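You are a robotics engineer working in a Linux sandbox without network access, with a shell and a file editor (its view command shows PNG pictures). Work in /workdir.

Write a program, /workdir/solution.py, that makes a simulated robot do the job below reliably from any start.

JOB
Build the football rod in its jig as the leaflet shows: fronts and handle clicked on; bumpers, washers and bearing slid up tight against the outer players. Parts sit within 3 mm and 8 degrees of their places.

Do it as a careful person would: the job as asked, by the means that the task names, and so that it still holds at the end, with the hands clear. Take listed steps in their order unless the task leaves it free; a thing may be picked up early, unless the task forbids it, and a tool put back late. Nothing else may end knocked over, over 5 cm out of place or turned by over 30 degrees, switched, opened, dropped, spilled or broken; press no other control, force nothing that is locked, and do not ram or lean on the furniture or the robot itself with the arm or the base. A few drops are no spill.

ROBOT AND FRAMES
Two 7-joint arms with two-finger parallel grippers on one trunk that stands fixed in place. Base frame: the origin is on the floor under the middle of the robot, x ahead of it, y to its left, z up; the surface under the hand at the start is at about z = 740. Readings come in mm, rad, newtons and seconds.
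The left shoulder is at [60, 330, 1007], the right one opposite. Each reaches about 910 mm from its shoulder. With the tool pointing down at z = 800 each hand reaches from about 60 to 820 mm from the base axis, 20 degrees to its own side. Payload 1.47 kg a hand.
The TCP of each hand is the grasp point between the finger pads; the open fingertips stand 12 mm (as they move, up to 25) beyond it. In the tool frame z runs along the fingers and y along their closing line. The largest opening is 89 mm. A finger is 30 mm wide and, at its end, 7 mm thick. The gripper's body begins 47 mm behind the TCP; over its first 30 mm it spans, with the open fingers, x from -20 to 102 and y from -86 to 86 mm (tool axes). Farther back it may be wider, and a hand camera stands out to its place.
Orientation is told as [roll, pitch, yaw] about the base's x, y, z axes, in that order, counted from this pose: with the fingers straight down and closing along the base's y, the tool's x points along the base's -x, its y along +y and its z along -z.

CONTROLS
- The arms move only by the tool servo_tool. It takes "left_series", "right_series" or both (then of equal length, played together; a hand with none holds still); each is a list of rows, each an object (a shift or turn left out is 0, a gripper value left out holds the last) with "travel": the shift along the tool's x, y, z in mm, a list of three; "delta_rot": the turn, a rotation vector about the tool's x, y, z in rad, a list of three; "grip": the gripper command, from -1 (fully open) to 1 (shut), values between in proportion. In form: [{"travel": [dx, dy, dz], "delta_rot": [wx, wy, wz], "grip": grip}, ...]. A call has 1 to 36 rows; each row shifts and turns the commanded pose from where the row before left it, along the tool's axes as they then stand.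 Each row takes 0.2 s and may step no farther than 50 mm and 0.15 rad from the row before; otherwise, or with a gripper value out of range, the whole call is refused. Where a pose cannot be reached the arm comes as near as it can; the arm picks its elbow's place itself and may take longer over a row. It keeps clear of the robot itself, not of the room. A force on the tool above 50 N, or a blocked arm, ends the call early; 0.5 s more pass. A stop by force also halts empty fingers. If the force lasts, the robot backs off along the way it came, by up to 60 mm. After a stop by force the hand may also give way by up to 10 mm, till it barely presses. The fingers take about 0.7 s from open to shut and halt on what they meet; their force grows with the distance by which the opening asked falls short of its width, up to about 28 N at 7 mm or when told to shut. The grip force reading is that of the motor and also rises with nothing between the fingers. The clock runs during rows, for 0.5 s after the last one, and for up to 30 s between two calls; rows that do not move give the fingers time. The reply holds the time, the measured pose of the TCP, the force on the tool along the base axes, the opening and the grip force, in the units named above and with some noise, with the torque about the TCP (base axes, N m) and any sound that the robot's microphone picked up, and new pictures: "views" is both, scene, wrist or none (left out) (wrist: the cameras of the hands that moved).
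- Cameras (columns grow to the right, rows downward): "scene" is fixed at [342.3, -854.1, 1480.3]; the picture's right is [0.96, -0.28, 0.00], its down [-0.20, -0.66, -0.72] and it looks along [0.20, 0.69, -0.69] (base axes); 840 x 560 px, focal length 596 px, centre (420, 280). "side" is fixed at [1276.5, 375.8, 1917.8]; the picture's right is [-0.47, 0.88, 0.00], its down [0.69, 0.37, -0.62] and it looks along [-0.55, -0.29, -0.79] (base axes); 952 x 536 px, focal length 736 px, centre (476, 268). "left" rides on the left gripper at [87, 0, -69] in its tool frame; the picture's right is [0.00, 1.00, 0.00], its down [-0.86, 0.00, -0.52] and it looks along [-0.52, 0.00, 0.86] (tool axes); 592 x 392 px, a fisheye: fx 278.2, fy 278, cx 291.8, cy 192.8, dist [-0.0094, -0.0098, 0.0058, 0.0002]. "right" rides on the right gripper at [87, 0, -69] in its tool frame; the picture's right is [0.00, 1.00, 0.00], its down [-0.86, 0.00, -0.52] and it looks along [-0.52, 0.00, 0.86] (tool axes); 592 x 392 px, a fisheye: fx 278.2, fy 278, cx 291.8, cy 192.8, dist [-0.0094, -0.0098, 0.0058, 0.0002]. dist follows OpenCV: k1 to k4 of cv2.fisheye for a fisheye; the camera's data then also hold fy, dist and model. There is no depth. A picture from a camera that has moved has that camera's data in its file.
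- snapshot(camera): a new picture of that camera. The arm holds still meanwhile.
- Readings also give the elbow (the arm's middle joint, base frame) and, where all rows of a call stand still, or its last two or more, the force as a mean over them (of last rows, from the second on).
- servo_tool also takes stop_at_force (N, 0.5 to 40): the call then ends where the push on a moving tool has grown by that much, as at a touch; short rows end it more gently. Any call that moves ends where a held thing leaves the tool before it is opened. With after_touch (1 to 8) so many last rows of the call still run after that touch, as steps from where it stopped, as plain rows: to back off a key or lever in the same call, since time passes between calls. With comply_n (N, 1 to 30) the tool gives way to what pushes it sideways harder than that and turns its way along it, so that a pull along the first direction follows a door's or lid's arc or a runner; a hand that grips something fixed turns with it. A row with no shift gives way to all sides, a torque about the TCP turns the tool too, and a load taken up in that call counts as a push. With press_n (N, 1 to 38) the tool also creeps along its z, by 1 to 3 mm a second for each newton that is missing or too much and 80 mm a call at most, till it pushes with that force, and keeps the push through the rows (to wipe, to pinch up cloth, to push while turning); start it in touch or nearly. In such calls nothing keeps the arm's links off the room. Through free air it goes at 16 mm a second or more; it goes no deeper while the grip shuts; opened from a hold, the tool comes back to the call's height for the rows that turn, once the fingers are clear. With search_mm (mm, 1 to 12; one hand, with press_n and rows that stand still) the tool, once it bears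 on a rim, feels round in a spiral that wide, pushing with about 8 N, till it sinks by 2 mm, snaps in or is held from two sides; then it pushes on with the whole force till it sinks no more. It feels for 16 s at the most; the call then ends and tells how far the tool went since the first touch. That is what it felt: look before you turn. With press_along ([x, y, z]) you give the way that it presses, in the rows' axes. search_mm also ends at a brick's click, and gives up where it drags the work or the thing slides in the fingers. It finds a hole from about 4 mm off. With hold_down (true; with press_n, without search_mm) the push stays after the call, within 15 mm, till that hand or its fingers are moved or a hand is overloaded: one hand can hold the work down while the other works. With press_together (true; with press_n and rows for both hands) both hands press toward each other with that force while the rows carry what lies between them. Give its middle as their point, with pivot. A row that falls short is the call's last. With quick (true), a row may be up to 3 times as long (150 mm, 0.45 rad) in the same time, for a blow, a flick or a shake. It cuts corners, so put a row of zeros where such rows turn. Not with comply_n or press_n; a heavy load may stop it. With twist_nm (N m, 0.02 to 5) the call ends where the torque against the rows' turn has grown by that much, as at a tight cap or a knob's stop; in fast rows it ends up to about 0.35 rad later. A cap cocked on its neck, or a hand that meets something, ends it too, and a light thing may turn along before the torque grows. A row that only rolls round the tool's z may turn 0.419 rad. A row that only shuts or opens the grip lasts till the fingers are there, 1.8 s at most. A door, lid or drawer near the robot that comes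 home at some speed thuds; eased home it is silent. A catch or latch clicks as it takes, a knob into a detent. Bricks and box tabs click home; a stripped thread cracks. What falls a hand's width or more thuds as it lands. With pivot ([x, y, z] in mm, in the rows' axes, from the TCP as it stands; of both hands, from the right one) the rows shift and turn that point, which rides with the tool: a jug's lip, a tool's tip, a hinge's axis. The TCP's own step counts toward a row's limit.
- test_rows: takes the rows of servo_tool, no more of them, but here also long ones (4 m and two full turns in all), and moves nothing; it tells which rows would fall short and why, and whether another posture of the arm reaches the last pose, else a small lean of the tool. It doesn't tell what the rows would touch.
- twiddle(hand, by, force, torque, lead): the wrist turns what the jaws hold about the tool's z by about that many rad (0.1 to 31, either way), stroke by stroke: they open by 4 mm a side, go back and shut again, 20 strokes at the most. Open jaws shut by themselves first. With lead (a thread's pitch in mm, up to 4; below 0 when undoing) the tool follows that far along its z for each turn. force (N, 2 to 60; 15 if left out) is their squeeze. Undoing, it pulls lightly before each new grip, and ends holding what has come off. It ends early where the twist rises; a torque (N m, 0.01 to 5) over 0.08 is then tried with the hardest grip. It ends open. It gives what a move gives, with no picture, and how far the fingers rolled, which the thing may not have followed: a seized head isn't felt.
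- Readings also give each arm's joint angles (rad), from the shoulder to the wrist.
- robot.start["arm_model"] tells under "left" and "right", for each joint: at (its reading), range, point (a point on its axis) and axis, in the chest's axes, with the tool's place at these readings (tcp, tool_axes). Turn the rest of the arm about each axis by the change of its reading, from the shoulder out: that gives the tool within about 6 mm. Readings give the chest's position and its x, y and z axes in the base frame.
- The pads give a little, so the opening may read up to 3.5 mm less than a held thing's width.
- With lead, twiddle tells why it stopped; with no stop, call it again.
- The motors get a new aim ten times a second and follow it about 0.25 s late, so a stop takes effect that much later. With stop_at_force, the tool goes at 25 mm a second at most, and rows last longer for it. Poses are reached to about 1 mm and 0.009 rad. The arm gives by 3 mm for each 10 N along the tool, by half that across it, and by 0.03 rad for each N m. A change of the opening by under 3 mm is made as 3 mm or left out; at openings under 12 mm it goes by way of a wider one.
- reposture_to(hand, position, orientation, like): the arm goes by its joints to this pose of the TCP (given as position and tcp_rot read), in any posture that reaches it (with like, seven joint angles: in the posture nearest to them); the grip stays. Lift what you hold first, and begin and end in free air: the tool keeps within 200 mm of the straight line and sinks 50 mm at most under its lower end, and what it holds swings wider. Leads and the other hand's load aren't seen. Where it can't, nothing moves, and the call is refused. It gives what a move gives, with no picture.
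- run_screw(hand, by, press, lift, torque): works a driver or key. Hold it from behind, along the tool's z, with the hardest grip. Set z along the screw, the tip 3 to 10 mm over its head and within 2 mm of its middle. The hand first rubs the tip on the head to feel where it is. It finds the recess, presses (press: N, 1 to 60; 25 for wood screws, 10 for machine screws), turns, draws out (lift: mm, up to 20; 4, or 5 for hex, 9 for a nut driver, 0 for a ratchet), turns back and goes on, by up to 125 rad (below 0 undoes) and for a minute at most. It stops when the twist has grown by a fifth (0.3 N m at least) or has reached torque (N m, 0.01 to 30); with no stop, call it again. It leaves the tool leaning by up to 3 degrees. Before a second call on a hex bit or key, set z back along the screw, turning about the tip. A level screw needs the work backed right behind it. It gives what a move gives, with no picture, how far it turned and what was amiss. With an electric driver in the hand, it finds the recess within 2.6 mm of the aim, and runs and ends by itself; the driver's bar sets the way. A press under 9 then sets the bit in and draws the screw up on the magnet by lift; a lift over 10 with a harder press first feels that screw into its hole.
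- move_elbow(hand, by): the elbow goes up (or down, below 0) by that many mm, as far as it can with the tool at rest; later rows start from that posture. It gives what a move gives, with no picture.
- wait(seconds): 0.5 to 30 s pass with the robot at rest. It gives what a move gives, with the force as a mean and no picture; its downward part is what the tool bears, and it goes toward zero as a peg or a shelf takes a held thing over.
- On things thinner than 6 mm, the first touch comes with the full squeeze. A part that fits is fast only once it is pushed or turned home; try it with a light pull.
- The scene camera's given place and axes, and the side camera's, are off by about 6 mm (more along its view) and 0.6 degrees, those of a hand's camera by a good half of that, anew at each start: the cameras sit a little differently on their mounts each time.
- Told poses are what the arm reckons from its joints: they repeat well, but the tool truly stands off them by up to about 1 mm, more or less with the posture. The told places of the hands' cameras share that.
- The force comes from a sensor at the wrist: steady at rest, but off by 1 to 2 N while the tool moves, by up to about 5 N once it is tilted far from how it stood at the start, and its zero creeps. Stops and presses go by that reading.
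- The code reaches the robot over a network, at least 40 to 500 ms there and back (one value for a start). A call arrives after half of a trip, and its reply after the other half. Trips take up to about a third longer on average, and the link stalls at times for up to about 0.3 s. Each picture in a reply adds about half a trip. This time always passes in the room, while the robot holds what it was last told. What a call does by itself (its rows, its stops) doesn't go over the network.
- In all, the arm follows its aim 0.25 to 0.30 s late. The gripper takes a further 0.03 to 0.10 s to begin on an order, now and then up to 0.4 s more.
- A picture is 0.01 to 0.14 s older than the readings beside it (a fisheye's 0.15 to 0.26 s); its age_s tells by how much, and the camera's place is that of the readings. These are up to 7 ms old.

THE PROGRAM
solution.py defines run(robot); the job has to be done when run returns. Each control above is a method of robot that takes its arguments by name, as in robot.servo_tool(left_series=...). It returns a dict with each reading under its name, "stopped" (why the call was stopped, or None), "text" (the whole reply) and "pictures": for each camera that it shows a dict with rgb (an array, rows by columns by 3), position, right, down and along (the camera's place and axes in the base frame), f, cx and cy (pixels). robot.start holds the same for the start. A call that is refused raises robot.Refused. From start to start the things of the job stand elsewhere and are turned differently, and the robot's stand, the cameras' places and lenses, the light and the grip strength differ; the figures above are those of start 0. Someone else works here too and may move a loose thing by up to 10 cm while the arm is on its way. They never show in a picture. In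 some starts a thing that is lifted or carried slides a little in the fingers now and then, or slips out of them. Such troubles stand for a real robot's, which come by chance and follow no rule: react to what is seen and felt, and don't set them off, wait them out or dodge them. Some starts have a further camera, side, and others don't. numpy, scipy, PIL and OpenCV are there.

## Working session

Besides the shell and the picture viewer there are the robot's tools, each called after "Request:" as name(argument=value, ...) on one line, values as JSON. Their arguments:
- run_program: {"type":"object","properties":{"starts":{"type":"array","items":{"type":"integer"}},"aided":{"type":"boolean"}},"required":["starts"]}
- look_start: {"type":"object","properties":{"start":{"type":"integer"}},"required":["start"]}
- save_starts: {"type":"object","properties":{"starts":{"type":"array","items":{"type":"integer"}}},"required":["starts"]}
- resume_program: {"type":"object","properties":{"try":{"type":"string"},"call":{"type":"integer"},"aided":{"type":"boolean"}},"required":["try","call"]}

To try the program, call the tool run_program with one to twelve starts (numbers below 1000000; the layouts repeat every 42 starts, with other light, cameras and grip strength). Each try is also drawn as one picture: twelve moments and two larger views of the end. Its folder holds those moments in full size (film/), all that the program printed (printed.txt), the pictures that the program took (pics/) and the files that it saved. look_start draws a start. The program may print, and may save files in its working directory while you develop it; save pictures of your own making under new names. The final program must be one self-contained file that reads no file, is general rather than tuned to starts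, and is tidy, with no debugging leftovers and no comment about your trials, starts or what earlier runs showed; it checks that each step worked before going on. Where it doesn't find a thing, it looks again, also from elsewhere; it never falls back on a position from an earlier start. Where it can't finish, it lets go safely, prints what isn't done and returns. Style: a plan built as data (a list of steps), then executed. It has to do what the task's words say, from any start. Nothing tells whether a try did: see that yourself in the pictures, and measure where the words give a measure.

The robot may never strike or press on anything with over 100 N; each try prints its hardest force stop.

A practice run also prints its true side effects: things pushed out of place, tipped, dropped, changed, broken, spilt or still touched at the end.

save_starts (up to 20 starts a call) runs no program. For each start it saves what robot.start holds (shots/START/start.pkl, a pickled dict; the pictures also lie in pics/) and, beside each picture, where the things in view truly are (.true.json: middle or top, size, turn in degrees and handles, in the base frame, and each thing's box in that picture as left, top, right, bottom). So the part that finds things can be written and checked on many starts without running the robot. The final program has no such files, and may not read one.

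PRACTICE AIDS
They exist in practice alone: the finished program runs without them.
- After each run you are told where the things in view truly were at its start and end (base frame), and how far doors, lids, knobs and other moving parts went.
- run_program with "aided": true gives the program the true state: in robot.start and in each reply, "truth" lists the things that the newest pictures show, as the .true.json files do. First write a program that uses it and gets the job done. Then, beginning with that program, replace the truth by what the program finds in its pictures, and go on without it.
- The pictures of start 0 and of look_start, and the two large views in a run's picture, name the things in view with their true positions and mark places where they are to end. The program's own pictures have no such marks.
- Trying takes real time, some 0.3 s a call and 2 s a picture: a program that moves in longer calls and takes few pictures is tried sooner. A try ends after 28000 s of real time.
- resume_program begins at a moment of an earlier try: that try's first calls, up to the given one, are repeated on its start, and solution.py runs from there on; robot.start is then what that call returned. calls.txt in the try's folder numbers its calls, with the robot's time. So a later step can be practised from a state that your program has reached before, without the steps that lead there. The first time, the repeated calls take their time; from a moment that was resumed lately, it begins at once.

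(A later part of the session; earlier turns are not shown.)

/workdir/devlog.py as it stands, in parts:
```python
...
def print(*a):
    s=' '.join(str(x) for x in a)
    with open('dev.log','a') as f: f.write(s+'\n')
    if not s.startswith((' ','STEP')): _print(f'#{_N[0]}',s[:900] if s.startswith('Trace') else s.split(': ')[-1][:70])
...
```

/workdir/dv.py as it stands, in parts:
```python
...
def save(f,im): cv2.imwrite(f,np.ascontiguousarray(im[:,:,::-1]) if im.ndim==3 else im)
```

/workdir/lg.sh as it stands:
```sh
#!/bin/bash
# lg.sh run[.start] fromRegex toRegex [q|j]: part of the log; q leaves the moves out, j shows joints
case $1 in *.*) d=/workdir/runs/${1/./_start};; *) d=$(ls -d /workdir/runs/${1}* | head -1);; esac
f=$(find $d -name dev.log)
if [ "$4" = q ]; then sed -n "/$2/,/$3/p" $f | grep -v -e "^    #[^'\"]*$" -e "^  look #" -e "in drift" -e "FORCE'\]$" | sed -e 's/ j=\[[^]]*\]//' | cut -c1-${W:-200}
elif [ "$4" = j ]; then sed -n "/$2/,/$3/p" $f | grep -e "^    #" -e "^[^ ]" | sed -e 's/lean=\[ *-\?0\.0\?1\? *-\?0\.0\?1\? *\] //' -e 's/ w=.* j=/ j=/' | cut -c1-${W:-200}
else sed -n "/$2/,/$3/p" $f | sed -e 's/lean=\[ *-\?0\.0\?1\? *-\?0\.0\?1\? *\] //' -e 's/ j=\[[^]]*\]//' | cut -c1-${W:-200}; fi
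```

Request:
run_program(starts=[169,170,172,173,175,179,180,181,182,184,186,187])

```text
start 169: the program ran to its end; ended at 1687 s after 772 calls; force stops 0; side effects: none; picture: runs/037_start169/film.png
truly, at the start (base frame, mm): player back middle [659.0, -424.0, 747.0], turned 19.0 degrees; player back middle [516.0, -483.0, 747.0], turned 46.0 degrees; player back middle [472.0, -366.0, 747.0], turned -111.0 degrees; football rod middle [739.0, -96.0, 772.0], turned 179.0 degrees; rod washer middle [645.0, 147.0, 764.0], turned -179.0 degrees; rod bumper middle [646.0, 97.0, 763.0], turned -179.0 degrees; rod bumper middle [647.0, 32.0, 763.0], turned -179.0 degrees; rod washer middle [648.0, -18.0, 764.0], turned -179.0 degrees; rod bearing middle [649.0, -73.0, 767.0], turned -179.0 degrees; player front middle [628.0, 291.0, 747.0], turned 156.0 degrees; player front middle [414.0, 258.0, 747.0], turned -20.0 degrees; player front middle [592.0, 469.0, 747.0], turned -20.0 degrees; rod handle middle [651.0, -188.0, 764.0], turned -179.0 degrees; fittings rack middle [648.0, -43.0, 749.0], turned -89.0 degrees
truly, at the end (base frame, mm): player back middle [532.0, -199.0, 789.0], turned -90.0 degrees; player back middle [532.0, -14.0, 789.0], turned -90.0 degrees; player back middle [532.0, 171.0, 789.0], turned -90.0 degrees; football rod middle [546.0, -124.0, 796.0], turned 179.0 degrees; rod washer middle [547.0, 215.0, 795.0], turned 0.0 degrees; rod bumper middle [547.0, 200.0, 795.0], turned 180.0 degrees; rod bumper middle [545.0, -229.0, 795.0], turned 172.0 degrees; rod washer middle [545.0, -244.0, 795.0], turned -179.0 degrees; rod bearing middle [545.0, -262.0, 795.0], turned 173.0 degrees; player front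 middle [532.0, 171.0, 803.0], turned -90.0 degrees; player front middle [532.0, -199.0, 803.0], turned -90.0 degrees; player front middle [532.0, -15.0, 803.0], turned -89.0 degrees; rod handle middle [544.0, -489.0, 795.0], turned 179.0 degrees
truly, parts that move: air scrubber filter door turns from 0 (shut) to 110 (open) degrees: 0 at the start, 0 to 0 on the way, 0 at the end
#75 the back slipped out of the fingers
#341 the washer slipped out of the fingers
#415 no washer can be taken hold of
#491 no washer can be taken hold of
#562 no washer can be taken hold of
#720 the handle is not where it was
#772 The football rod is built.

start 170: the program ran to its end; ended at 840 s after 462 calls; force stops 0; side effects: none; picture: runs/037_start170/film.png
truly, at the start (base frame, mm): player back middle [630.0, -250.0, 747.0], turned -142.0 degrees; player back middle [315.0, -155.0, 747.0], turned -111.0 degrees; player back middle [479.0, -384.0, 747.0], turned 122.0 degrees; football rod middle [730.0, 62.0, 772.0], turned -179.0 degrees; rod washer middle [657.0, 299.0, 764.0], turned 178.0 degrees; rod bumper middle [655.0, 249.0, 763.0], turned 178.0 degrees; rod bumper middle [653.0, 184.0, 763.0], turned 178.0 degrees; rod washer middle [651.0, 134.0, 764.0], turned 178.0 degrees; rod bearing middle [650.0, 79.0, 767.0], turned 178.0 degrees; player front middle [367.0, 239.0, 747.0], turned -75.0 degrees; player front middle [660.0, 475.0, 747.0], turned -2.0 degrees; player front middle [457.0, 451.0, 747.0], turned 122.0 degrees; rod handle middle [645.0, -36.0, 764.0], turned 178.0 degrees; fittings rack middle [649.0, 109.0, 749.0], turned -92.0 degrees
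truly, at the end (base frame, mm): player back middle [532.0, -99.0, 789.0], turned -90.0 degrees; player back middle [532.0, 271.0, 789.0], turned -90.0 degrees; player back middle [532.0, 86.0, 789.0], turned -90.0 degrees; football rod middle [546.0, -24.0, 796.0], turned 180.0 degrees; rod washer middle [546.0, 315.0, 795.0], turned 180.0 degrees; rod bumper middle [546.0, 300.0, 795.0], turned 180.0 degrees; rod bumper middle [546.0, -129.0, 795.0], turned 0.0 degrees; rod washer middle [545.0, -143.0, 795.0], turned -178.0 degrees; rod bearing middle [545.0, -162.0, 796.0], turned -176.0 degrees; player front middle [532.0, -100.0, 803.0], turned -89.0 degrees; player front middle [532.0, 271.0, 803.0], turned -90.0 degrees; player front middle [532.0, 85.0, 803.0], turned -89.0 degrees; rod handle middle [545.0, -389.0, 795.0], turned 179.0 degrees
truly, parts that move: air scrubber filter door turns from 0 (shut) to 110 (open) degrees: 0 at the start, 0 to 0 on the way, 0 at the end
#266 the bumper slipped out of the fingers
#462 The football rod is built.

start 172: the program ran to its end; ended at 2345 s after 1119 calls; force stops 0; side effects: none; picture: runs/037_start172/film.png
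truly, at the start (base frame, mm): player back middle [380.0, -258.0, 747.0], turned -99.0 degrees; player back middle [367.0, -478.0, 747.0], turned 101.0 degrees; player back middle [576.0, -336.0, 747.0], turned 75.0 degrees; football rod middle [788.0, -100.0, 772.0], turned 178.0 degrees; rod washer middle [693.0, 73.0, 764.0], turned -175.0 degrees; rod bumper middle [697.0, 23.0, 763.0], turned -175.0 degrees; rod bumper middle [703.0, -41.0, 763.0], turned -175.0 degrees; rod washer middle [707.0, -91.0, 764.0], turned -175.0 degrees; rod bearing middle [712.0, -146.0, 767.0], turned -175.0 degrees; player front middle [509.0, 195.0, 747.0], turned -64.0 degrees; player front middle [697.0, 215.0, 747.0], turned 152.0 degrees; player front middle [633.0, 340.0, 747.0], turned -108.0 degrees; rod handle middle [721.0, -261.0, 764.0], turned -175.0 degrees; fittings rack middle [708.0, -116.0, 749.0], turned -85.0 degrees
truly, at the end (base frame, mm): player back middle [582.0, 120.0, 789.0], turned -90.0 degrees; player back middle [582.0, -250.0, 789.0], turned -90.0 degrees; player back middle [582.0, -65.0, 789.0], turned -90.0 degrees; football rod middle [596.0, -175.0, 796.0], turned 180.0 degrees; rod washer middle [360.0, -29.0, 742.0], turned -5.0 degrees; rod bumper middle [595.0, 149.0, 795.0], turned 179.0 degrees; rod bumper middle [596.0, -280.0, 795.0], turned -179.0 degrees; rod washer middle [595.0, 164.0, 795.0], turned 178.0 degrees; rod bearing middle [713.0, -146.0, 767.0], turned -176.0 degrees; player front middle [582.0, -250.0, 803.0], turned -91.0 degrees; player front middle [582.0, 120.0, 803.0], turned -90.0 degrees; player front middle [582.0, -65.0, 803.0], turned -90.0 degrees; rod handle middle [721.0, -261.0, 764.0], turned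 -176.0 degrees
truly, parts that move: air scrubber filter door turns from 0 (shut) to 110 (open) degrees: 0 at the start, 0 to 0 on the way, 0 at the end
#60 the fingers shut on 0 mm, not on the back
#172 the front slipped out of the fingers
#217 the front slipped out of the fingers
#364 the washer slipped out of the fingers
#487 no washer can be taken hold of
#531 the washer slipped out of the fingers
#590 the washer slipped out of the fingers
#686 no washer can be taken hold of
#786 no washer can be taken hold of
#855 the washer slipped out of the fingers
#958 no washer can be taken hold of
#1004 the washer slipped out of the fingers
#1075 the washer slipped out of the fingers
#1116 the washer slipped out of the fingers
#1119 slide the right washer on; slide the bearing on; click the handle on;

start 173: the program ran to its end; ended at 1036 s after 513 calls; force stops 0; side effects: none; picture: runs/037_start173/film.png
truly, at the start (base frame, mm): player back middle [356.0, -245.0, 747.0], turned -96.0 degrees; player back middle [553.0, -354.0, 747.0], turned -64.0 degrees; player back middle [695.0, -392.0, 747.0], turned 1.0 degrees; football rod middle [747.0, -59.0, 772.0], turned 180.0 degrees; rod washer middle [685.0, 166.0, 764.0], turned 175.0 degrees; rod bumper middle [681.0, 116.0, 763.0], turned 175.0 degrees; rod bumper middle [676.0, 51.0, 763.0], turned 175.0 degrees; rod washer middle [672.0, 1.0, 764.0], turned 175.0 degrees; rod bearing middle [667.0, -54.0, 767.0], turned 175.0 degrees; player front middle [607.0, 457.0, 747.0], turned -66.0 degrees; player front middle [639.0, 290.0, 747.0], turned 116.0 degrees; player front middle [457.0, 415.0, 747.0], turned -12.0 degrees; rod handle middle [657.0, -168.0, 764.0], turned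 175.0 degrees; fittings rack middle [668.0, -24.0, 749.0], turned -95.0 degrees; rod rest middle [746.0, -59.0, 756.0], turned -90.0 degrees
truly, at the end (base frame, mm): player back middle [532.0, 170.0, 789.0], turned -90.0 degrees; player back middle [532.0, -15.0, 789.0], turned -90.0 degrees; player back middle [532.0, -200.0, 789.0], turned -90.0 degrees; football rod middle [546.0, -125.0, 796.0], turned 180.0 degrees; rod washer middle [545.0, 214.0, 795.0], turned 180.0 degrees; rod bumper middle [545.0, 199.0, 795.0], turned 180.0 degrees; rod bumper middle [547.0, -230.0, 795.0], turned 0.0 degrees; rod washer middle [547.0, -245.0, 795.0], turned 2.0 degrees; rod bearing middle [546.0, -263.0, 795.0], turned 175.0 degrees; player front middle [532.0, -15.0, 803.0], turned -89.0 degrees; player front middle [532.0, 170.0, 803.0], turned -90.0 degrees; player front middle [532.0, -200.0, 803.0], turned -89.0 degrees; rod handle middle [547.0, -490.0, 795.0], turned 180.0 degrees
#50 the back is not where it was
#262 the bumper slipped out of the fingers
#513 The football rod is built.

start 175: the program ran to its end; ended at 922 s after 537 calls; force stops 0; side effects: none; picture: runs/037_start175/film.png
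truly, at the start (base frame, mm): player back middle [508.0, -319.0, 747.0], turned -84.0 degrees; player back middle [429.0, -205.0, 747.0], turned -164.0 degrees; player back middle [676.0, -397.0, 747.0], turned 3.0 degrees; football rod middle [792.0, -42.0, 772.0], turned 179.0 degrees; rod washer middle [686.0, 130.0, 764.0], turned -174.0 degrees; rod bumper middle [691.0, 80.0, 763.0], turned -174.0 degrees; rod bumper middle [699.0, 16.0, 763.0], turned -174.0 degrees; rod washer middle [704.0, -34.0, 764.0], turned -174.0 degrees; rod bearing middle [710.0, -88.0, 767.0], turned -174.0 degrees; player front middle [707.0, 311.0, 747.0], turned 159.0 degrees; player front middle [523.0, 327.0, 747.0], turned 108.0 degrees; player front middle [734.0, 455.0, 747.0], turned -141.0 degrees; rod handle middle [723.0, -203.0, 764.0], turned -174.0 degrees; fittings rack middle [706.0, -59.0, 749.0], turned -84.0 degrees
truly, at the end (base frame, mm): player back middle [582.0, -15.0, 789.0], turned -90.0 degrees; player back middle [582.0, 170.0, 789.0], turned -90.0 degrees; player back middle [582.0, -200.0, 789.0], turned -90.0 degrees; football rod middle [596.0, -124.0, 796.0], turned 180.0 degrees; rod washer middle [596.0, 214.0, 795.0], turned 180.0 degrees; rod bumper middle [596.0, 199.0, 795.0], turned 180.0 degrees; rod bumper middle [596.0, -230.0, 795.0], turned -179.0 degrees; rod washer middle [596.0, -245.0, 795.0], turned -175.0 degrees; rod bearing middle [595.0, -263.0, 796.0], turned -173.0 degrees; player front middle [582.0, -15.0, 803.0], turned -90.0 degrees; player front middle [582.0, -200.0, 803.0], turned -90.0 degrees; player front middle [582.0, 170.0, 803.0], turned -90.0 degrees; rod handle middle [595.0, -489.0, 795.0], turned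 0.0 degrees
#167 the front slipped out of the fingers
#471 the handle slipped out of the fingers
#537 The football rod is built.

start 179: the program ran to its end; ended at 1016 s after 555 calls; force stops 0; side effects: none; picture: runs/037_start179/film.png
truly, at the start (base frame, mm): player back middle [444.0, -352.0, 747.0], turned -140.0 degrees; player back middle [647.0, -390.0, 747.0], turned 131.0 degrees; player back middle [338.0, -140.0, 747.0], turned 46.0 degrees; football rod middle [724.0, -17.0, 772.0], turned -179.0 degrees; rod washer middle [655.0, 163.0, 764.0], turned -178.0 degrees; rod bumper middle [656.0, 113.0, 763.0], turned -178.0 degrees; rod bumper middle [658.0, 48.0, 763.0], turned -178.0 degrees; rod washer middle [659.0, -2.0, 764.0], turned -178.0 degrees; rod bearing middle [661.0, -57.0, 767.0], turned -178.0 degrees; player front middle [722.0, 274.0, 747.0], turned 94.0 degrees; player front middle [510.0, 367.0, 747.0], turned -134.0 degrees; player front middle [647.0, 419.0, 747.0], turned 69.0 degrees; rod handle middle [664.0, -172.0, 764.0], turned -178.0 degrees; fittings rack middle [659.0, -27.0, 749.0], turned -88.0 degrees
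truly, at the end (base frame, mm): player back middle [532.0, 35.0, 789.0], turned -90.0 degrees; player back middle [532.0, -150.0, 789.0], turned -90.0 degrees; player back middle [532.0, 220.0, 789.0], turned -90.0 degrees; football rod middle [546.0, -75.0, 796.0], turned 180.0 degrees; rod washer middle [545.0, 264.0, 795.0], turned -179.0 degrees; rod bumper middle [545.0, 249.0, 795.0], turned 180.0 degrees; rod bumper middle [546.0, -180.0, 795.0], turned 179.0 degrees; rod washer middle [546.0, -194.0, 795.0], turned 165.0 degrees; rod bearing middle [546.0, -213.0, 795.0], turned 178.0 degrees; player front middle [532.0, 35.0, 803.0], turned -90.0 degrees; player front middle [532.0, -150.0, 803.0], turned -89.0 degrees; player front middle [532.0, 220.0, 803.0], turned -90.0 degrees; rod handle middle [546.0, -440.0, 795.0], turned -180.0 degrees
#138 the front slipped out of the fingers
#152 the front slipped out of the fingers
#198 the front slipped out of the fingers
#484 the handle slipped out of the fingers
#555 The football rod is built.

start 180: the program ran to its end; ended at 1077 s after 476 calls; force stops 0; side effects: none; picture: runs/037_start180/film.png
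truly, at the start (base frame, mm): player back middle [625.0, -381.0, 747.0], turned -58.0 degrees; player back middle [623.0, -215.0, 747.0], turned 101.0 degrees; player back middle [466.0, -107.0, 747.0], turned -110.0 degrees; football rod middle [778.0, 46.0, 772.0], turned -179.0 degrees; rod washer middle [682.0, 302.0, 764.0], turned -177.0 degrees; rod bumper middle [685.0, 252.0, 763.0], turned -177.0 degrees; rod bumper middle [688.0, 187.0, 763.0], turned -177.0 degrees; rod washer middle [690.0, 137.0, 764.0], turned -177.0 degrees; rod bearing middle [693.0, 82.0, 767.0], turned -177.0 degrees; player front middle [479.0, 437.0, 747.0], turned -171.0 degrees; player front middle [820.0, 518.0, 747.0], turned 172.0 degrees; player front middle [619.0, 560.0, 747.0], turned -124.0 degrees; rod handle middle [698.0, -33.0, 764.0], turned -177.0 degrees; fittings rack middle [690.0, 112.0, 749.0], turned -87.0 degrees
truly, at the end (base frame, mm): player back middle [582.0, 135.0, 789.0], turned -90.0 degrees; player back middle [582.0, -49.0, 789.0], turned -90.0 degrees; player back middle [582.0, 320.0, 789.0], turned -90.0 degrees; football rod middle [595.0, 26.0, 796.0], turned 0.0 degrees; rod washer middle [595.0, -94.0, 795.0], turned -180.0 degrees; rod bumper middle [595.0, 350.0, 795.0], turned 180.0 degrees; rod bumper middle [595.0, -80.0, 795.0], turned 180.0 degrees; rod washer middle [596.0, 364.0, 795.0], turned 1.0 degrees; rod bearing middle [595.0, -113.0, 795.0], turned 175.0 degrees; player front middle [582.0, -49.0, 803.0], turned -90.0 degrees; player front middle [582.0, 320.0, 803.0], turned -91.0 degrees; player front middle [582.0, 135.0, 803.0], turned -90.0 degrees; rod handle middle [595.0, -339.0, 795.0], turned 179.0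 degrees
#476 The football rod is built.

start 181: the program ran to its end; ended at 1222 s after 562 calls; force stops 0; side effects: none; picture: runs/037_start181/film.png
truly, at the start (base frame, mm): player back middle [459.0, -147.0, 747.0], turned -119.0 degrees; player back middle [659.0, -264.0, 747.0], turned 178.0 degrees; player back middle [576.0, -271.0, 747.0], turned -23.0 degrees; football rod middle [790.0, 100.0, 772.0], turned 179.0 degrees; rod washer middle [698.0, 219.0, 764.0], turned -178.0 degrees; rod bumper middle [699.0, 169.0, 763.0], turned -178.0 degrees; rod bumper middle [701.0, 104.0, 763.0], turned -178.0 degrees; rod washer middle [702.0, 54.0, 764.0], turned -178.0 degrees; rod bearing middle [704.0, -1.0, 767.0], turned -178.0 degrees; player front middle [612.0, 489.0, 747.0], turned 106.0 degrees; player front middle [643.0, 581.0, 747.0], turned -118.0 degrees; player front middle [556.0, 382.0, 747.0], turned 57.0 degrees; rod handle middle [707.0, -116.0, 764.0], turned -178.0 degrees; fittings rack middle [702.0, 29.0, 749.0], turned -88.0 degrees
truly, at the end (base frame, mm): player back middle [582.0, 270.0, 789.0], turned -90.0 degrees; player back middle [582.0, -100.0, 789.0], turned -90.0 degrees; player back middle [582.0, 85.0, 789.0], turned -90.0 degrees; football rod middle [596.0, -25.0, 796.0], turned 180.0 degrees; rod washer middle [596.0, 314.0, 795.0], turned 180.0 degrees; rod bumper middle [596.0, 299.0, 795.0], turned 180.0 degrees; rod bumper middle [596.0, -130.0, 795.0], turned -180.0 degrees; rod washer middle [596.0, -145.0, 795.0], turned 180.0 degrees; rod bearing middle [596.0, -163.0, 795.0], turned 0.0 degrees; player front middle [582.0, 270.0, 803.0], turned -90.0 degrees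; player front middle [582.0, 85.0, 803.0], turned -90.0 degrees; player front middle [582.0, -100.0, 803.0], turned -90.0 degrees; rod handle middle [595.0, -390.0, 795.0], turned 180.0 degrees
#165 the front slipped out of the fingers
#178 the fingers shut on 0 mm, not on the front
#259 the bumper slipped out of the fingers
#331 the bumper slipped out of the fingers
#562 The football rod is built.

start 182: the program ran to its end; ended at 213 s after 106 calls; force stops 0; side effects: none; picture: runs/037_start182/film.png
truly, at the start (base frame, mm): player back middle [410.0, -169.0, 747.0], turned -111.0 degrees; player back middle [519.0, -278.0, 747.0], turned -70.0 degrees; player back middle [434.0, -423.0, 747.0], turned 38.0 degrees; football rod middle [723.0, 31.0, 772.0], turned -180.0 degrees; rod washer middle [657.0, 193.0, 764.0], turned 177.0 degrees; rod bumper middle [654.0, 143.0, 763.0], turned 177.0 degrees; rod bumper middle [651.0, 78.0, 763.0], turned 177.0 degrees; rod washer middle [648.0, 28.0, 764.0], turned 177.0 degrees; rod bearing middle [645.0, -27.0, 767.0], turned 177.0 degrees; player front middle [334.0, 409.0, 747.0], turned -50.0 degrees; player front middle [396.0, 241.0, 747.0], turned 160.0 degrees; player front middle [585.0, 485.0, 747.0], turned -135.0 degrees; rod handle middle [639.0, -141.0, 764.0], turned 177.0 degrees; fittings rack middle [646.0, 3.0, 749.0], turned -93.0 degrees; rod rest middle [723.0, 31.0, 756.0], turned -90.0 degrees
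truly, at the end (base frame, mm): player back middle [410.0, -169.0, 747.0], turned -111.0 degrees; player back middle [519.0, -278.0, 747.0], turned -70.0 degrees; player back middle [434.0, -423.0, 747.0], turned 38.0 degrees; football rod middle [723.0, 31.0, 772.0], turned -180.0 degrees; rod washer middle [657.0, 193.0, 764.0], turned 177.0 degrees; rod bumper middle [654.0, 143.0, 763.0], turned 177.0 degrees; rod bumper middle [651.0, 78.0, 763.0], turned 177.0 degrees; rod washer middle [648.0, 28.0, 764.0], turned 177.0 degrees; rod bearing middle [645.0, -27.0, 767.0], turned 177.0 degrees; player front middle [334.0, 409.0, 747.0], turned -50.0 degrees; player front middle [396.0, 241.0, 747.0], turned 160.0 degrees; player front middle [585.0, 485.0, 747.0], turned -135.0 degrees; rod handle middle [639.0, -141.0, 764.0], turned 177.0 degrees
#23 the pictures of the jig do not agree
#31 the pictures of the jig do not agree
#41 the pictures of the jig do not agree
#49 the pictures of the jig do not agree
#59 the pictures of the jig do not agree
#67 the pictures of the jig do not agree
#77 the pictures of the jig do not agree
#85 the pictures of the jig do not agree
#95 the pictures of the jig do not agree
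#103 the pictures of the jig do not agree
#106 learn the right camera; find the rack and the rod; find the backs; fin

start 184: the program ran to its end; ended at 951 s after 499 calls; force stops 0; side effects: none; picture: runs/037_start184/film.png
truly, at the start (base frame, mm): player back middle [429.0, -297.0, 747.0], turned -139.0 degrees; player back middle [672.0, -297.0, 747.0], turned 69.0 degrees; player back middle [540.0, -374.0, 747.0], turned -155.0 degrees; football rod middle [785.0, 2.0, 772.0], turned 177.0 degrees; rod washer middle [714.0, 191.0, 764.0], turned 176.0 degrees; rod bumper middle [711.0, 141.0, 763.0], turned 176.0 degrees; rod bumper middle [706.0, 77.0, 763.0], turned 176.0 degrees; rod washer middle [703.0, 27.0, 764.0], turned 176.0 degrees; rod bearing middle [699.0, -28.0, 767.0], turned 176.0 degrees; player front middle [710.0, 334.0, 747.0], turned 176.0 degrees; player front middle [531.0, 376.0, 747.0], turned 66.0 degrees; player front middle [610.0, 461.0, 747.0], turned 86.0 degrees; rod handle middle [690.0, -143.0, 764.0], turned 176.0 degrees; fittings rack middle [700.0, 2.0, 749.0], turned -94.0 degrees
truly, at the end (base frame, mm): player back middle [582.0, 220.0, 789.0], turned -90.0 degrees; player back middle [582.0, -150.0, 789.0], turned -90.0 degrees; player back middle [582.0, 35.0, 789.0], turned -90.0 degrees; football rod middle [596.0, -75.0, 796.0], turned 0.0 degrees; rod washer middle [595.0, 264.0, 795.0], turned 0.0 degrees; rod bumper middle [595.0, 249.0, 795.0], turned 179.0 degrees; rod bumper middle [596.0, -180.0, 795.0], turned 0.0 degrees; rod washer middle [597.0, -195.0, 795.0], turned 158.0 degrees; rod bearing middle [597.0, -213.0, 795.0], turned 180.0 degrees; player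 front middle [582.0, 220.0, 803.0], turned -89.0 degrees; player front middle [582.0, -150.0, 803.0], turned -90.0 degrees; player front middle [582.0, 35.0, 803.0], turned -90.0 degrees; rod handle middle [597.0, -440.0, 795.0], turned 179.0 degrees
#162 the front is not where it was
#279 the bumper slipped out of the fingers
#499 The football rod is built.

start 186: the program ran to its end; ended at 899 s after 502 calls; force stops 0; side effects: none; picture: runs/037_start186/film.png
truly, at the start (base frame, mm): player back middle [467.0, -114.0, 747.0], turned 28.0 degrees; player back middle [611.0, -223.0, 747.0], turned -145.0 degrees; player back middle [618.0, -347.0, 747.0], turned 90.0 degrees; football rod middle [790.0, 54.0, 772.0], turned -179.0 degrees; rod washer middle [709.0, 210.0, 764.0], turned -178.0 degrees; rod bumper middle [711.0, 160.0, 763.0], turned -178.0 degrees; rod bumper middle [713.0, 95.0, 763.0], turned -178.0 degrees; rod washer middle [716.0, 45.0, 764.0], turned -178.0 degrees; rod bearing middle [718.0, -10.0, 767.0], turned -178.0 degrees; player front middle [493.0, 421.0, 747.0], turned -133.0 degrees; player front middle [760.0, 501.0, 747.0], turned 67.0 degrees; player front middle [361.0, 508.0, 747.0], turned 127.0 degrees; rod handle middle [723.0, -124.0, 764.0], turned -178.0 degrees; fittings rack middle [716.0, 20.0, 749.0], turned -88.0 degrees
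truly, at the end (base frame, mm): player back middle [582.0, 86.0, 789.0], turned -90.0 degrees; player back middle [582.0, 270.0, 789.0], turned -90.0 degrees; player back middle [582.0, -100.0, 789.0], turned -90.0 degrees; football rod middle [596.0, -25.0, 796.0], turned 0.0 degrees; rod washer middle [596.0, 314.0, 795.0], turned 179.0 degrees; rod bumper middle [596.0, 299.0, 795.0], turned 6.0 degrees; rod bumper middle [595.0, -130.0, 795.0], turned -180.0 degrees; rod washer middle [596.0, -145.0, 795.0], turned -179.0 degrees; rod bearing middle [595.0, -164.0, 795.0], turned 180.0 degrees; player front middle [582.0, -100.0, 803.0], turned -90.0 degrees; player front middle [582.0, 270.0, 803.0], turned -90.0 degrees; player front middle [582.0, 85.0, 803.0], turned -89.0 degrees; rod handle middle [595.0, -390.0, 795.0], turned 179.0 degrees
#262 the bumper slipped out of the fingers
#502 The football rod is built.

start 187: the program ran to its end; ended at 895 s after 467 calls; force stops 0; side effects: none; picture: runs/037_start187/film.png
truly, at the start (base frame, mm): player back middle [679.0, -364.0, 747.0], turned -95.0 degrees; player back middle [680.0, -454.0, 747.0], turned 120.0 degrees; player back middle [535.0, -430.0, 747.0], turned 64.0 degrees; football rod middle [796.0, -40.0, 772.0], turned 180.0 degrees; rod washer middle [688.0, 152.0, 764.0], turned -178.0 degrees; rod bumper middle [689.0, 102.0, 763.0], turned -178.0 degrees; rod bumper middle [692.0, 37.0, 763.0], turned -178.0 degrees; rod washer middle [693.0, -13.0, 764.0], turned -178.0 degrees; rod bearing middle [696.0, -68.0, 767.0], turned -178.0 degrees; player front middle [537.0, 259.0, 747.0], turned 72.0 degrees; player front middle [511.0, 371.0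, 747.0], turned -101.0 degrees; player front middle [674.0, 290.0, 747.0], turned 18.0 degrees; rod handle middle [699.0, -183.0, 764.0], turned -178.0 degrees; fittings rack middle [693.0, -38.0, 749.0], turned -88.0 degrees
truly, at the end (base frame, mm): player back middle [583.0, -199.0, 789.0], turned -90.0 degrees; player back middle [582.0, -14.0, 789.0], turned -90.0 degrees; player back middle [582.0, 171.0, 789.0], turned -90.0 degrees; football rod middle [596.0, -124.0, 796.0], turned 180.0 degrees; rod washer middle [595.0, 215.0, 795.0], turned 180.0 degrees; rod bumper middle [595.0, 200.0, 795.0], turned 180.0 degrees; rod bumper middle [597.0, -229.0, 795.0], turned -169.0 degrees; rod washer middle [597.0, -243.0, 795.0], turned -178.0 degrees; rod bearing middle [597.0, -262.0, 795.0], turned -178.0 degrees; player front middle [582.0, 171.0, 803.0], turned -90.0 degrees; player front middle [583.0, -199.0, 803.0], turned -89.0 degrees; player front middle [582.0, -14.0, 803.0], turned -90.0 degrees; rod handle middle [598.0, -489.0, 795.0], turned 179.0 degrees
#161 the front is not where it was
#467 The football rod is built.
```

```bash
cd /workdir && W=200 ./lg.sh 037.182 "STEP 0" "STEP 3" | grep -v "^    #" | head -40
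```

```text
STEP 0 find the jig after call 0 t=0 cpu=1
  scan in find_jig [(0.83, 526.0, -111.0), (0.79, 531.0, 80.0), (0.63, 534.0, 266.0), (0.42, 644.0, 262.0), (0.4, 492.0, -112.0)] 3.6s
  fit jig in find_jig a=0.57/155 d=[-0.3  2.2  0. ] [-0.  -0.   0.8] at [ 526.2 -108.8  740. ] 
STEP 1 learn the left camera after call 0 t=0 cpu=4
  look #5 left by look_at/calibrate w=88.9
  look #7 left by look_at/calibrate w=88.9
  look #9 left by look_at/calibrate w=88.9
  look #11 left by look_at/calibrate w=88.9
  mount [1.28 1.06 9.06] [ 0.0028  0.0076 -0.0081] jig [ 532.06 -100.53  740.67] 0.0005
STEP 2 learn the right camera after call 11 t=21 cpu=5
  look #17 right by look_at/calibrate w=88.9
  look #19 right by look_at/calibrate w=88.9
  look #21 right by look_at/calibrate w=88.9
  look #23 right by look_at/calibrate w=88.9
learn the right camera: the pictures of the jig do not agree
  look #25 right by look_at/calibrate w=88.9
  look #27 right by look_at/calibrate w=88.9
  look #29 right by look_at/calibrate w=88.9
  look #31 right by look_at/calibrate w=88.9
learn the right camera: the pictures of the jig do not agree
  look #33 right by look_at/calibrate w=88.9
  look #35 right by look_at/calibrate w=88.9
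  look #39 right by look_at/calibrate w=88.9
  look #41 right by look_at/calibrate w=88.9
learn the right camera: the pictures of the jig do not agree
  look #43 right by look_at/calibrate w=88.9
  look #45 right by look_at/calibrate w=88.9
  look #47 right by look_at/calibrate w=88.9
  look #49 right by look_at/calibrate w=88.9
learn the right camera: the pictures of the jig do not agree
  look #51 right by look_at/calibrate w=88.9
  look #53 right by look_at/calibrate w=88.9
  look #55 right by look_at/calibrate w=88.9
  look #59 right by look_at/calibrate w=88.9
learn the right camera: the pictures of the jig do not agree
  look #61 right by look_at/calibrate w=88.9
  look #63 right by look_at/calibrate w=88.9
  look #65 right by look_at/calibrate w=88.9
  look #67 right by look_at/calibrate w=88.9
learn the right camera: the pictures of the jig do not agree
```

```bash
cd /workdir && W=175 ./lg.sh 037.172 "STEP 15" "STEP 17" q | grep -v -e "fit rack" -e "fit rest" -e "candidates" -e "fit washer in refit" -e "fit rod" -e "relay: False" -e "rake: False" | head -130
```

```text
STEP 15 slide the left washer on after call 346 t=676 cpu=99
  plan_grasp: left washer [692.  72.] cost 0.45 tool [ 0. -3. 21.] [ 0. -0.  0.] yaw -1.6 open 46.0
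  plan_grasp: left washer [706. -93.] cost 1.91 tool [-0. -0. 25.] [ 0.5 -0.   0. ] yaw -1.6 open 46.0
    #358 703s l n=30  p=[596.0 221.9 816.4] yaw=1.57 lean=[-0.  0.] w=0.0 g=20.5 F=[-0.6 -0.1 -0.1] ['stopped in row 30 (left hand): the held thing left the tool']
  examine: washer at [600.9 245.9 742. ] x[ 1.   -0.04  0.  ] y[ 0. -0. -1.]  (4s)
slide the left washer on: the washer slipped out of the fingers
  plan_grasp: left washer [601. 246.] cost 3.21 tool [  0. -26.  -4.] [ 1.3 -0.   0. ] yaw -1.6 open 46.0
  plan_grasp: left washer [706. -93.] cost 1.91 tool [-0. -0. 25.] [ 0.5 -0.   0. ] yaw -1.6 open 46.0
  look_at_load: in tool [-12.    0.2  21.5] washer at [596.7 219.3 795.5] x[-1.  0.  0.] y[-0. -1. -0.]  (1s)
  gap_of: -0.3 
STEP 16 slide the right washer on after call 402 t=786 cpu=107
  plan_grasp: left washer [601. 246.] cost 3.21 tool [  0. -26.  -4.] [ 1.3 -0.   0. ] yaw -1.6 open 46.0
  lower: high 0.2
  examine: washer at [402.  -32.7 742.1] x[ 1.   -0.05  0.  ] y[ 0. -0. -1.]  (2s)
  relay: True (5s)
  plan_grasp: right washer [402. -33.] cost 3.10 tool [  0. -26.  -4.] [ 1.3 -0.   0. ] yaw -1.6 open 46.0 (1s)
  lower: high -0.0
  examine: washer at [403.6 -32.5 742.1] x[ 1.   -0.05  0.  ] y[ 0. -0. -1.]  (2s)
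  relay: True (5s)
  plan_grasp: right washer [404. -32.] cost 3.14 tool [  0. -26.  -4.] [ 1.3 -0.   0. ] yaw -1.6 open 46.0 (1s)
  lower: high -0.2
  examine: washer at [402.9 -33.3 742.1] x[ 1.   -0.07  0.  ] y[ 0. -0. -1.]  (2s)
  relay: True (5s)
  plan_grasp: right washer [403. -33.] cost 3.14 tool [  0. -26.  -4.] [ 1.3 -0.   0. ] yaw -1.6 open 46.0 (1s)
  lower: high -0.0
  examine: washer at [403.4 -33.  742. ] x[1.   0.01 0.  ] y[ 0. -0. -1.]  (2s)
  relay: True (5s)
  examine: washer at [403.8 -32.9 742.1] x[ 1.   -0.07  0.  ] y[ 0. -0. -1.]  (2s)
slide the right washer on: no washer can be taken hold of
  plan_grasp: right washer [404. -33.] cost 3.15 tool [  0. -26.  -4.] [ 1.3 -0.   0. ] yaw -1.6 open 46.0 (1s)
  lower: high 0.1
  examine: washer at [402.5 -32.4 742.1] x[ 1.   -0.06  0.  ] y[ 0. -0. -1.]  (2s)
  relay: True (5s)
  plan_grasp: right washer [403. -32.] cost 3.14 tool [  0. -26.  -4.] [ 1.3 -0.   0. ] yaw -1.6 open 46.0 (1s)
    #525 1059s r n=36  p=[380.4 -29.4 789.9] yaw=2.47 lean=[ 0.22 -0.05] w=0.0 g=21.7 F=[-0.2 0.9 -0.3] ['stopped in row 12 (right hand): the held thing left the tool']
  examine: washer at [386.2 -32.3 742.1] x[ 1.   -0.03  0.  ] y[ 0. -0. -1.]  (2s)
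slide the right washer on: the washer slipped out of the fingers
  plan_grasp: right washer [386. -32.] cost 3.11 tool [  0. -26.  -4.] [ 1.3 -0.   0. ] yaw -1.6 open 46.0 (1s)
  lower: high -0.1
  examine: washer at [403.5 -33.5 742. ] x[ 1.   -0.07  0.  ] y[ 0. -0. -1.]  (2s)
  relay: True (5s)
  plan_grasp: right washer [404. -34.] cost 3.16 tool [  0. -26.  -4.] [ 1.3 -0.   0. ] yaw -1.6 open 46.0 (1s)
  lower: high -0.2
  examine: washer at [402.9 -30.9 742.1] x[ 1.   -0.01  0.  ] y[ 0.  0. -1.]  (2s)
  relay: True (5s)
  plan_grasp: right washer [403. -31.] cost 3.15 tool [  0. -26.  -4.] [ 1.3 -0.   0. ] yaw -1.6 open 46.0 (1s)
    #584 1191s r n=36  p=[374.0 -29.6 789.7] yaw=-0.98 lean=[ 0.06 -0.2 ] w=0.0 g=22.4 F=[0.3 1.0 0.3] ['stopped in row 33 (right hand): the held thing left the tool']
  examine: washer at [378.  -17.8 742.1] x[ 1.   -0.05  0.  ] y[ 0. -0. -1.]  (2s)
slide the right washer on: the washer slipped out of the fingers
  plan_grasp: right washer [378. -18.] cost 3.14 tool [  0. -26.  -4.] [ 1.3 -0.   0. ] yaw -1.6 open 46.0 (1s)
  lower: high -0.0
  examine: washer at [403.1 -32.8 742.1] x[1.   0.04 0.  ] y[ 0. -0. -1.]  (2s)
  relay: True (5s)
  plan_grasp: right washer [403. -33.] cost 3.16 tool [  0. -26.  -4.] [ 1.3 -0.   0. ] yaw -1.6 open 46.0 (2s)
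  lower: high -0.0
  examine: washer at [402.7 -33.8 742. ] x[ 1.   -0.01  0.  ] y[ 0. -0. -1.]  (2s)
  relay: True (6s)
  plan_grasp: right washer [403. -34.] cost 3.17 tool [  0. -26.  -4.] [ 1.3 -0.   0. ] yaw -1.6 open 46.0 (2s)
  lower: high -0.1
  examine: washer at [403.1 -33.7 742.1] x[ 1.   -0.04  0.  ] y[ 0. -0. -1.]  (2s)
  relay: True (6s)
  plan_grasp: left washer [403. -34.] cost 3.16 tool [  0. -26.  -4.] [ 1.3 -0.   0. ] yaw -1.6 open 46.0 (2s)
  lower: high 0.2
  examine: washer at [402.8 -33.3 742.1] x[1.   0.06 0.  ] y[ 0. -0. -1.]  (2s)
  relay: True (5s)
  examine: washer at [402.8 -33.4 742. ] x[ 1.   -0.02  0.  ] y[ 0. -0. -1.]  (2s)
slide the right washer on: no washer can be taken hold of
  plan_grasp: left washer [403. -33.] cost 3.17 tool [  0. -26.  -4.] [ 1.3 -0.   0. ] yaw -1.6 open 46.0 (2s)
  lower: high -0.1
  examine: washer at [403.4 -32.5 742. ] x[ 1.   -0.03  0.  ] y[ 0. -0. -1.]  (3s)
  relay: True (6s)
  plan_grasp: left washer [403. -33.] cost 3.18 tool [  0. -26.  -4.] [ 1.3 -0.   0. ] yaw -1.6 open 46.0 (2s)
  lower: high -0.3
  examine: washer at [402.8 -32.2 742.1] x[ 1.   -0.07  0.  ] y[ 0. -0. -1.]  (3s)
  relay: True (6s)
  plan_grasp: right washer [403. -32.] cost 3.16 tool [  0. -26.  -4.] [ 1.3 -0.   0. ] yaw -1.6 open 46.0 (2s)
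  lower: high 0.0
  examine: washer at [401.3 -32.7 742.1] x[ 1.   -0.04  0.  ] y[ 0. -0. -1.]  (3s)
  relay: True (6s)
  plan_grasp: left washer [401. -33.] cost 3.17 tool [  0. -26.  -4.] [ 1.3 -0.   0. ] yaw -1.6 open 46.0 (2s)
  lower: high 0.1
  examine: washer at [404.  -32.7 742. ] x[ 1.   -0.03  0.  ] y[ 0. -0. -1.]  (2s)
  relay: True (6s)
  examine: washer at [404.1 -32.7 742. ] x[ 1.   -0.05  0.  ] y[ 0. -0. -1.]  (2s)
slide the right washer on: no washer can be taken hold of
  plan_grasp: left washer [404. -33.] cost 3.18 tool [  0. -26.  -4.] [ 1.3 -0.   0. ] yaw -1.6 open 46.0 (2s)
  lower: high -0.1
  examine: washer at [402.2 -33.2 742.1] x[ 1.   -0.04  0.  ] y[ 0. -0. -1.]  (2s)
  relay: True (6s)
  plan_grasp: right washer [402. -33.] cost 3.16 tool [  0. -26.  -4.] [ 1.3 -0.   0. ] yaw -1.6 open 46.0 (2s)
  lower: high 0.2
  examine: washer at [402.  -32.6 742. ] x[ 1.    0.07 -0.  ] y[ 0. -0. -1.]  (3s)
  relay: True (6s)
  plan_grasp: left washer [402. -33.] cost 3.20 tool [  0. -26.  -4.] [ 1.3 -0.   0. ] yaw -1.6 open 46.0 (2s)
    #849 1770s l n=36  p=[379.2 -34.7 789.6] yaw=1.27 lean=[-0.07 -0.17] w=0.0 g=22.4 F=[-0.2 -1.2 0.1] ['stopped in row 30 (left hand): the held thing left the tool']
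  examine: washer at [385.  -48.8 742. ] x[1.   0.01 0.  ] y[ 0. -0. -1.]  (3s)
slide the right washer on: the washer slipped out of the fingers
  plan_grasp: right washer [385. -49.] cost 3.13 tool [  0. -26.  -4.] [ 1.3 -0.   0. ] yaw -1.6 open 46.0 (2s)
  lower: high 0.1
  examine: washer at [403.5 -32.7 742. ] x[ 1.   -0.04  0.  ] y[ 0. -0. -1.]  (3s)
  relay: True (6s)
  plan_grasp: left washer [404. -33.] cost 3.18 tool [  0. -26.  -4.] [ 1.3 -0.   0. ] yaw -1.6 open 46.0 (2s)
  lower: high 0.4
  examine: washer at [402.2 -32.5 742. ] x[ 1.   -0.03  0.  ] y[ 0. -0. -1.]  (2s)
  relay: True (6s)
  plan_grasp: right washer [402. -33.] cost 3.19 tool [  0. -26.  -4.] [ 1.3 -0.   0. ] yaw -1.6 open 46.0 (2s)
  lower: high -0.0
  examine: washer at [401.5 -33.7 742.1] x[ 1.   -0.05  0.  ] y[ 0. -0. -1.]  (2s)
  relay: True (6s)
  plan_grasp: left washer [402. -34.] cost 3.17 tool [  0. -26.  -4.] [ 1.3 -0.   0. ] yaw -1.6 open 46.0 (2s)
  lower: high -0.1
  examine: washer at [403.  -32.  742.1] x[ 1.   -0.04  0.  ] y[ 0. -0. -1.]  (2s)
  relay: True (5s)
  examine: washer at [402.8 -32.  742.1] x[ 1.   -0.06  0.  ] y[ 0. -0. -1.]  (2s)
slide the right washer on: no washer can be taken hold of
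  plan_grasp: left washer [403. -32.] cost 3.18 tool [  0. -26.  -4.] [ 1.3 -0.   0. ] yaw -1.6 open 46.0 (2s)
  lower: high -0.2
  examine: washer at [402.6 -32.8 742. ] x[ 1.   -0.05  0.  ] y[ 0. -0. -1.]  (2s)
  relay: True (5s)
  plan_grasp: right washer [403. -33.] cost 3.20 tool [  0. -26.  -4.] [ 1.3 -0.   0. ] yaw -1.6 open 46.0 (2s)
    #998 2085s r n=36  p=[364.6 -34.8 788.9] yaw=3.05 lean=[0.07 0.23] w=0.0 g=21.5 F=[0.4 1.1 0.3] ['stopped in row 9 (right hand): the held thing left the tool']
  examine: washer at [354.8 -42.2 742. ] x[ 1.   -0.02  0.  ] y[ 0. -0. -1.]  (2s)
slide the right washer on: the washer slipped out of the fingers
  plan_grasp: right washer [355. -42.] cost 3.13 tool [  0. -26.  -4.] [ 1.3 -0.   0. ] yaw -1.6 open 46.0 (1s)
  lower: high -0.1
  examine: washer at [403.6 -33.2 742.1] x[ 1.   -0.02  0.  ] y[ 0. -0. -1.]  (2s)
  relay: True (5s)
  plan_grasp: right washer [404. -33.] cost 3.18 tool [  0. -26.  -4.] [ 1.3 -0.   0. ] yaw -1.6 open 46.0 (2s)
  lower: high -0.1
  examine: washer at [401.2 -33.  742. ] x[1.   0.05 0.  ] y[ 0. -0. -1.]  (2s)
```

```bash
cd /workdir && W=175 ./lg.sh 037.169 "STEP 15" "STEP 17" q | grep -v -e "fit rack" -e "fit rest" -e "candidates" -e "fit washer in refit" -e "fit rod" -e "relay: " -e "rake: False" -e "lower: " | tail -14; echo; grep -h "plan_grasp: .* washer" runs/0{27,28,32,33,35,37}*/dev.log | sed -e 's/.*\] \[\( *[-0-9.]*\) .*yaw.*/\1/' | sort | uniq -c; grep -h "scan in find_jig" runs/0{28,32,33,35,37}*/dev.log | sed -e 's/  scan in find_jig //' | awk -F'[(), ]+' '{printf "%s/%s/%s@%s,%s  ", $2,$5,$8,$4,$7} END{print ""}' | fold -w 200; ls shots | tr '\n' ' '; python - <<'EOF'
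from PIL import Image
import glob
fs=sorted(glob.glob('/workdir/runs/037_start182/pics/000_*.png'));print(fs)
ims=[Image.open(f).convert('RGB') for f in fs if 'left' in f or 'right' in f]
if ims:
    o=Image.new('RGB',(1184,392));[o.paste(im,(592*i,0)) for i,im in enumerate(ims)];o.save('/workdir/tmp/a.png')
EOF
```

```text
  rake: True (4s)
  examine: washer at [ 709.5 -222.8  743.2] x[1.   0.02 0.07] y[ 0.07 -0.04 -1.  ]  (3s)
  rake: True (4s)
  examine: washer at [ 709.7 -222.6  742.8] x[1.   0.05 0.04] y[ 0.04 -0.03 -1.  ]  (3s)
slide the right washer on: no washer can be taken hold of
  examine: False (3s)
  examine: False (3s)
  examine: washer at [ 652.4 -282.9  742. ] x[ 1.    0.02 -0.  ] y[-0. -0. -1.]  (4s)
  rake: True (11s)
  plan_grasp: right washer [ 652. -283.] cost 3.25 tool [  0. -26.  -4.] [ 1.3 -0.   0. ] yaw -1.6 open 46.0
  look_at_load: in tool [ 9.5  0.1 24. ] washer at [ 546.9 -519.1  793.5] x[ 1.  0. -0.] y[-0.  1.  0.]  (1s)
  gap_of: 196.9 
  gap_of: 0.1 
STEP 17 slide the bearing on after call 639 t=1464 cpu=318

    183  0.
     19  0.2
      3  0.35
     11  0.5
      6  0.7
     75  1.3
0.92/0.71/0.7@87.0,-96.0  0.94/0.64/0.57@-64.0,120.0  0.93/0.72/0.64@-14.0,-196.0  0.94/0.75/0.74@-16.0,170.0  0.91/0.72/0.7@-15.0,-196.0  0.9/0.79/0.72@32.0,-156.0  0.87/0.76/0.69@84.0,84.0  0.85/0.7
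1/0.67@84.0,-105.0  0.92/0.72/0.7@84.0,268.0  0.93/0.75/0.71@34.0,219.0  0.92/0.71/0.65@-18.0,-201.0  0.93/0.7/0.64@-16.0,170.0  0.95/0.78/0.74@-10.0,-6.0  0.91/0.71/0.71@88.0,-96.0  0.95/0.74/0.72@-1
5.0,172.0  0.95/0.78/0.67@-12.0,-196.0  0.93/0.71/0.7@87.0,-98.0  0.95/0.74/0.69@84.0,-100.0  0.94/0.74/0.73@32.0,-153.0  0.95/0.71/0.7@90.0,274.0  0.94/0.74/0.72@87.0,272.0  0.95/0.72/0.69@-15.0,-200
.0  0.9/0.69/0.43@128.0,-58.0  0.93/0.7/0.69@88.0,-96.0  0.96/0.78/0.75@-16.0,-202.0  0.93/0.71/0.68@87.0,-96.0  0.93/0.87/0.71@-20.0,-206.0  0.93/0.72/0.65@-21.0,166.0  0.96/0.76/0.74@38.0,-148.0  0.
9/0.7/0.65@82.0,-100.0  0.94/0.71/0.68@-16.0,-201.0  0.94/0.81/0.75@-20.0,166.0  0.95/0.78/0.67@-12.0,-196.0  0.94/0.74/0.73@32.0,-153.0  0.95/0.71/0.7@90.0,274.0  0.94/0.74/0.72@87.0,272.0  0.96/0.78
/0.75@-16.0,-202.0  0.91/0.77/0.67@-14.0,-195.0  0.94/0.71/0.7@87.0,272.0  0.96/0.72/0.47@-66.0,118.0  0.9/0.74/0.7@38.0,222.0  0.9/0.77/0.67@87.0,-98.0  0.87/0.72/0.66@88.0,273.0  0.95/0.72/0.72@-20.
0,166.0  0.93/0.81/0.69@134.0,138.0  0.95/0.85/0.69@84.0,-99.0  0.95/0.76/0.74@86.0,270.0  0.83/0.73/0.71@34.0,-152.0  0.95/0.73/0.7@-18.0,-204.0  0.94/0.72/0.69@82.0,-104.0  0.92/0.71/0.53@-62.0,123.
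0  0.93/0.78/0.68@-16.0,-201.0  0.94/0.73/0.72@-15.0,171.0  0.94/0.77/0.73@34.0,-152.0  0.93/0.89/0.7@135.0,138.0  0.93/0.72/0.67@84.0,-102.0  0.83/0.79/0.63@-111.0,80.0  0.94/0.71/0.71@34.0,219.0  0.
93/0.69/0.68@87.0,-98.0  0.95/0.73/0.73@-18.0,-202.0  
0 1 10 11 12 13 14 15 16 17 18 19 2 3 4 5 6 7 8 9 ['/workdir/runs/037_start182/pics/000_left.png', '/workdir/runs/037_start182/pics/000_right.png', '/workdir/runs/037_start182/pics/000_scene.png', '/workdir/runs/037_start182/pics/000_side.png']
```

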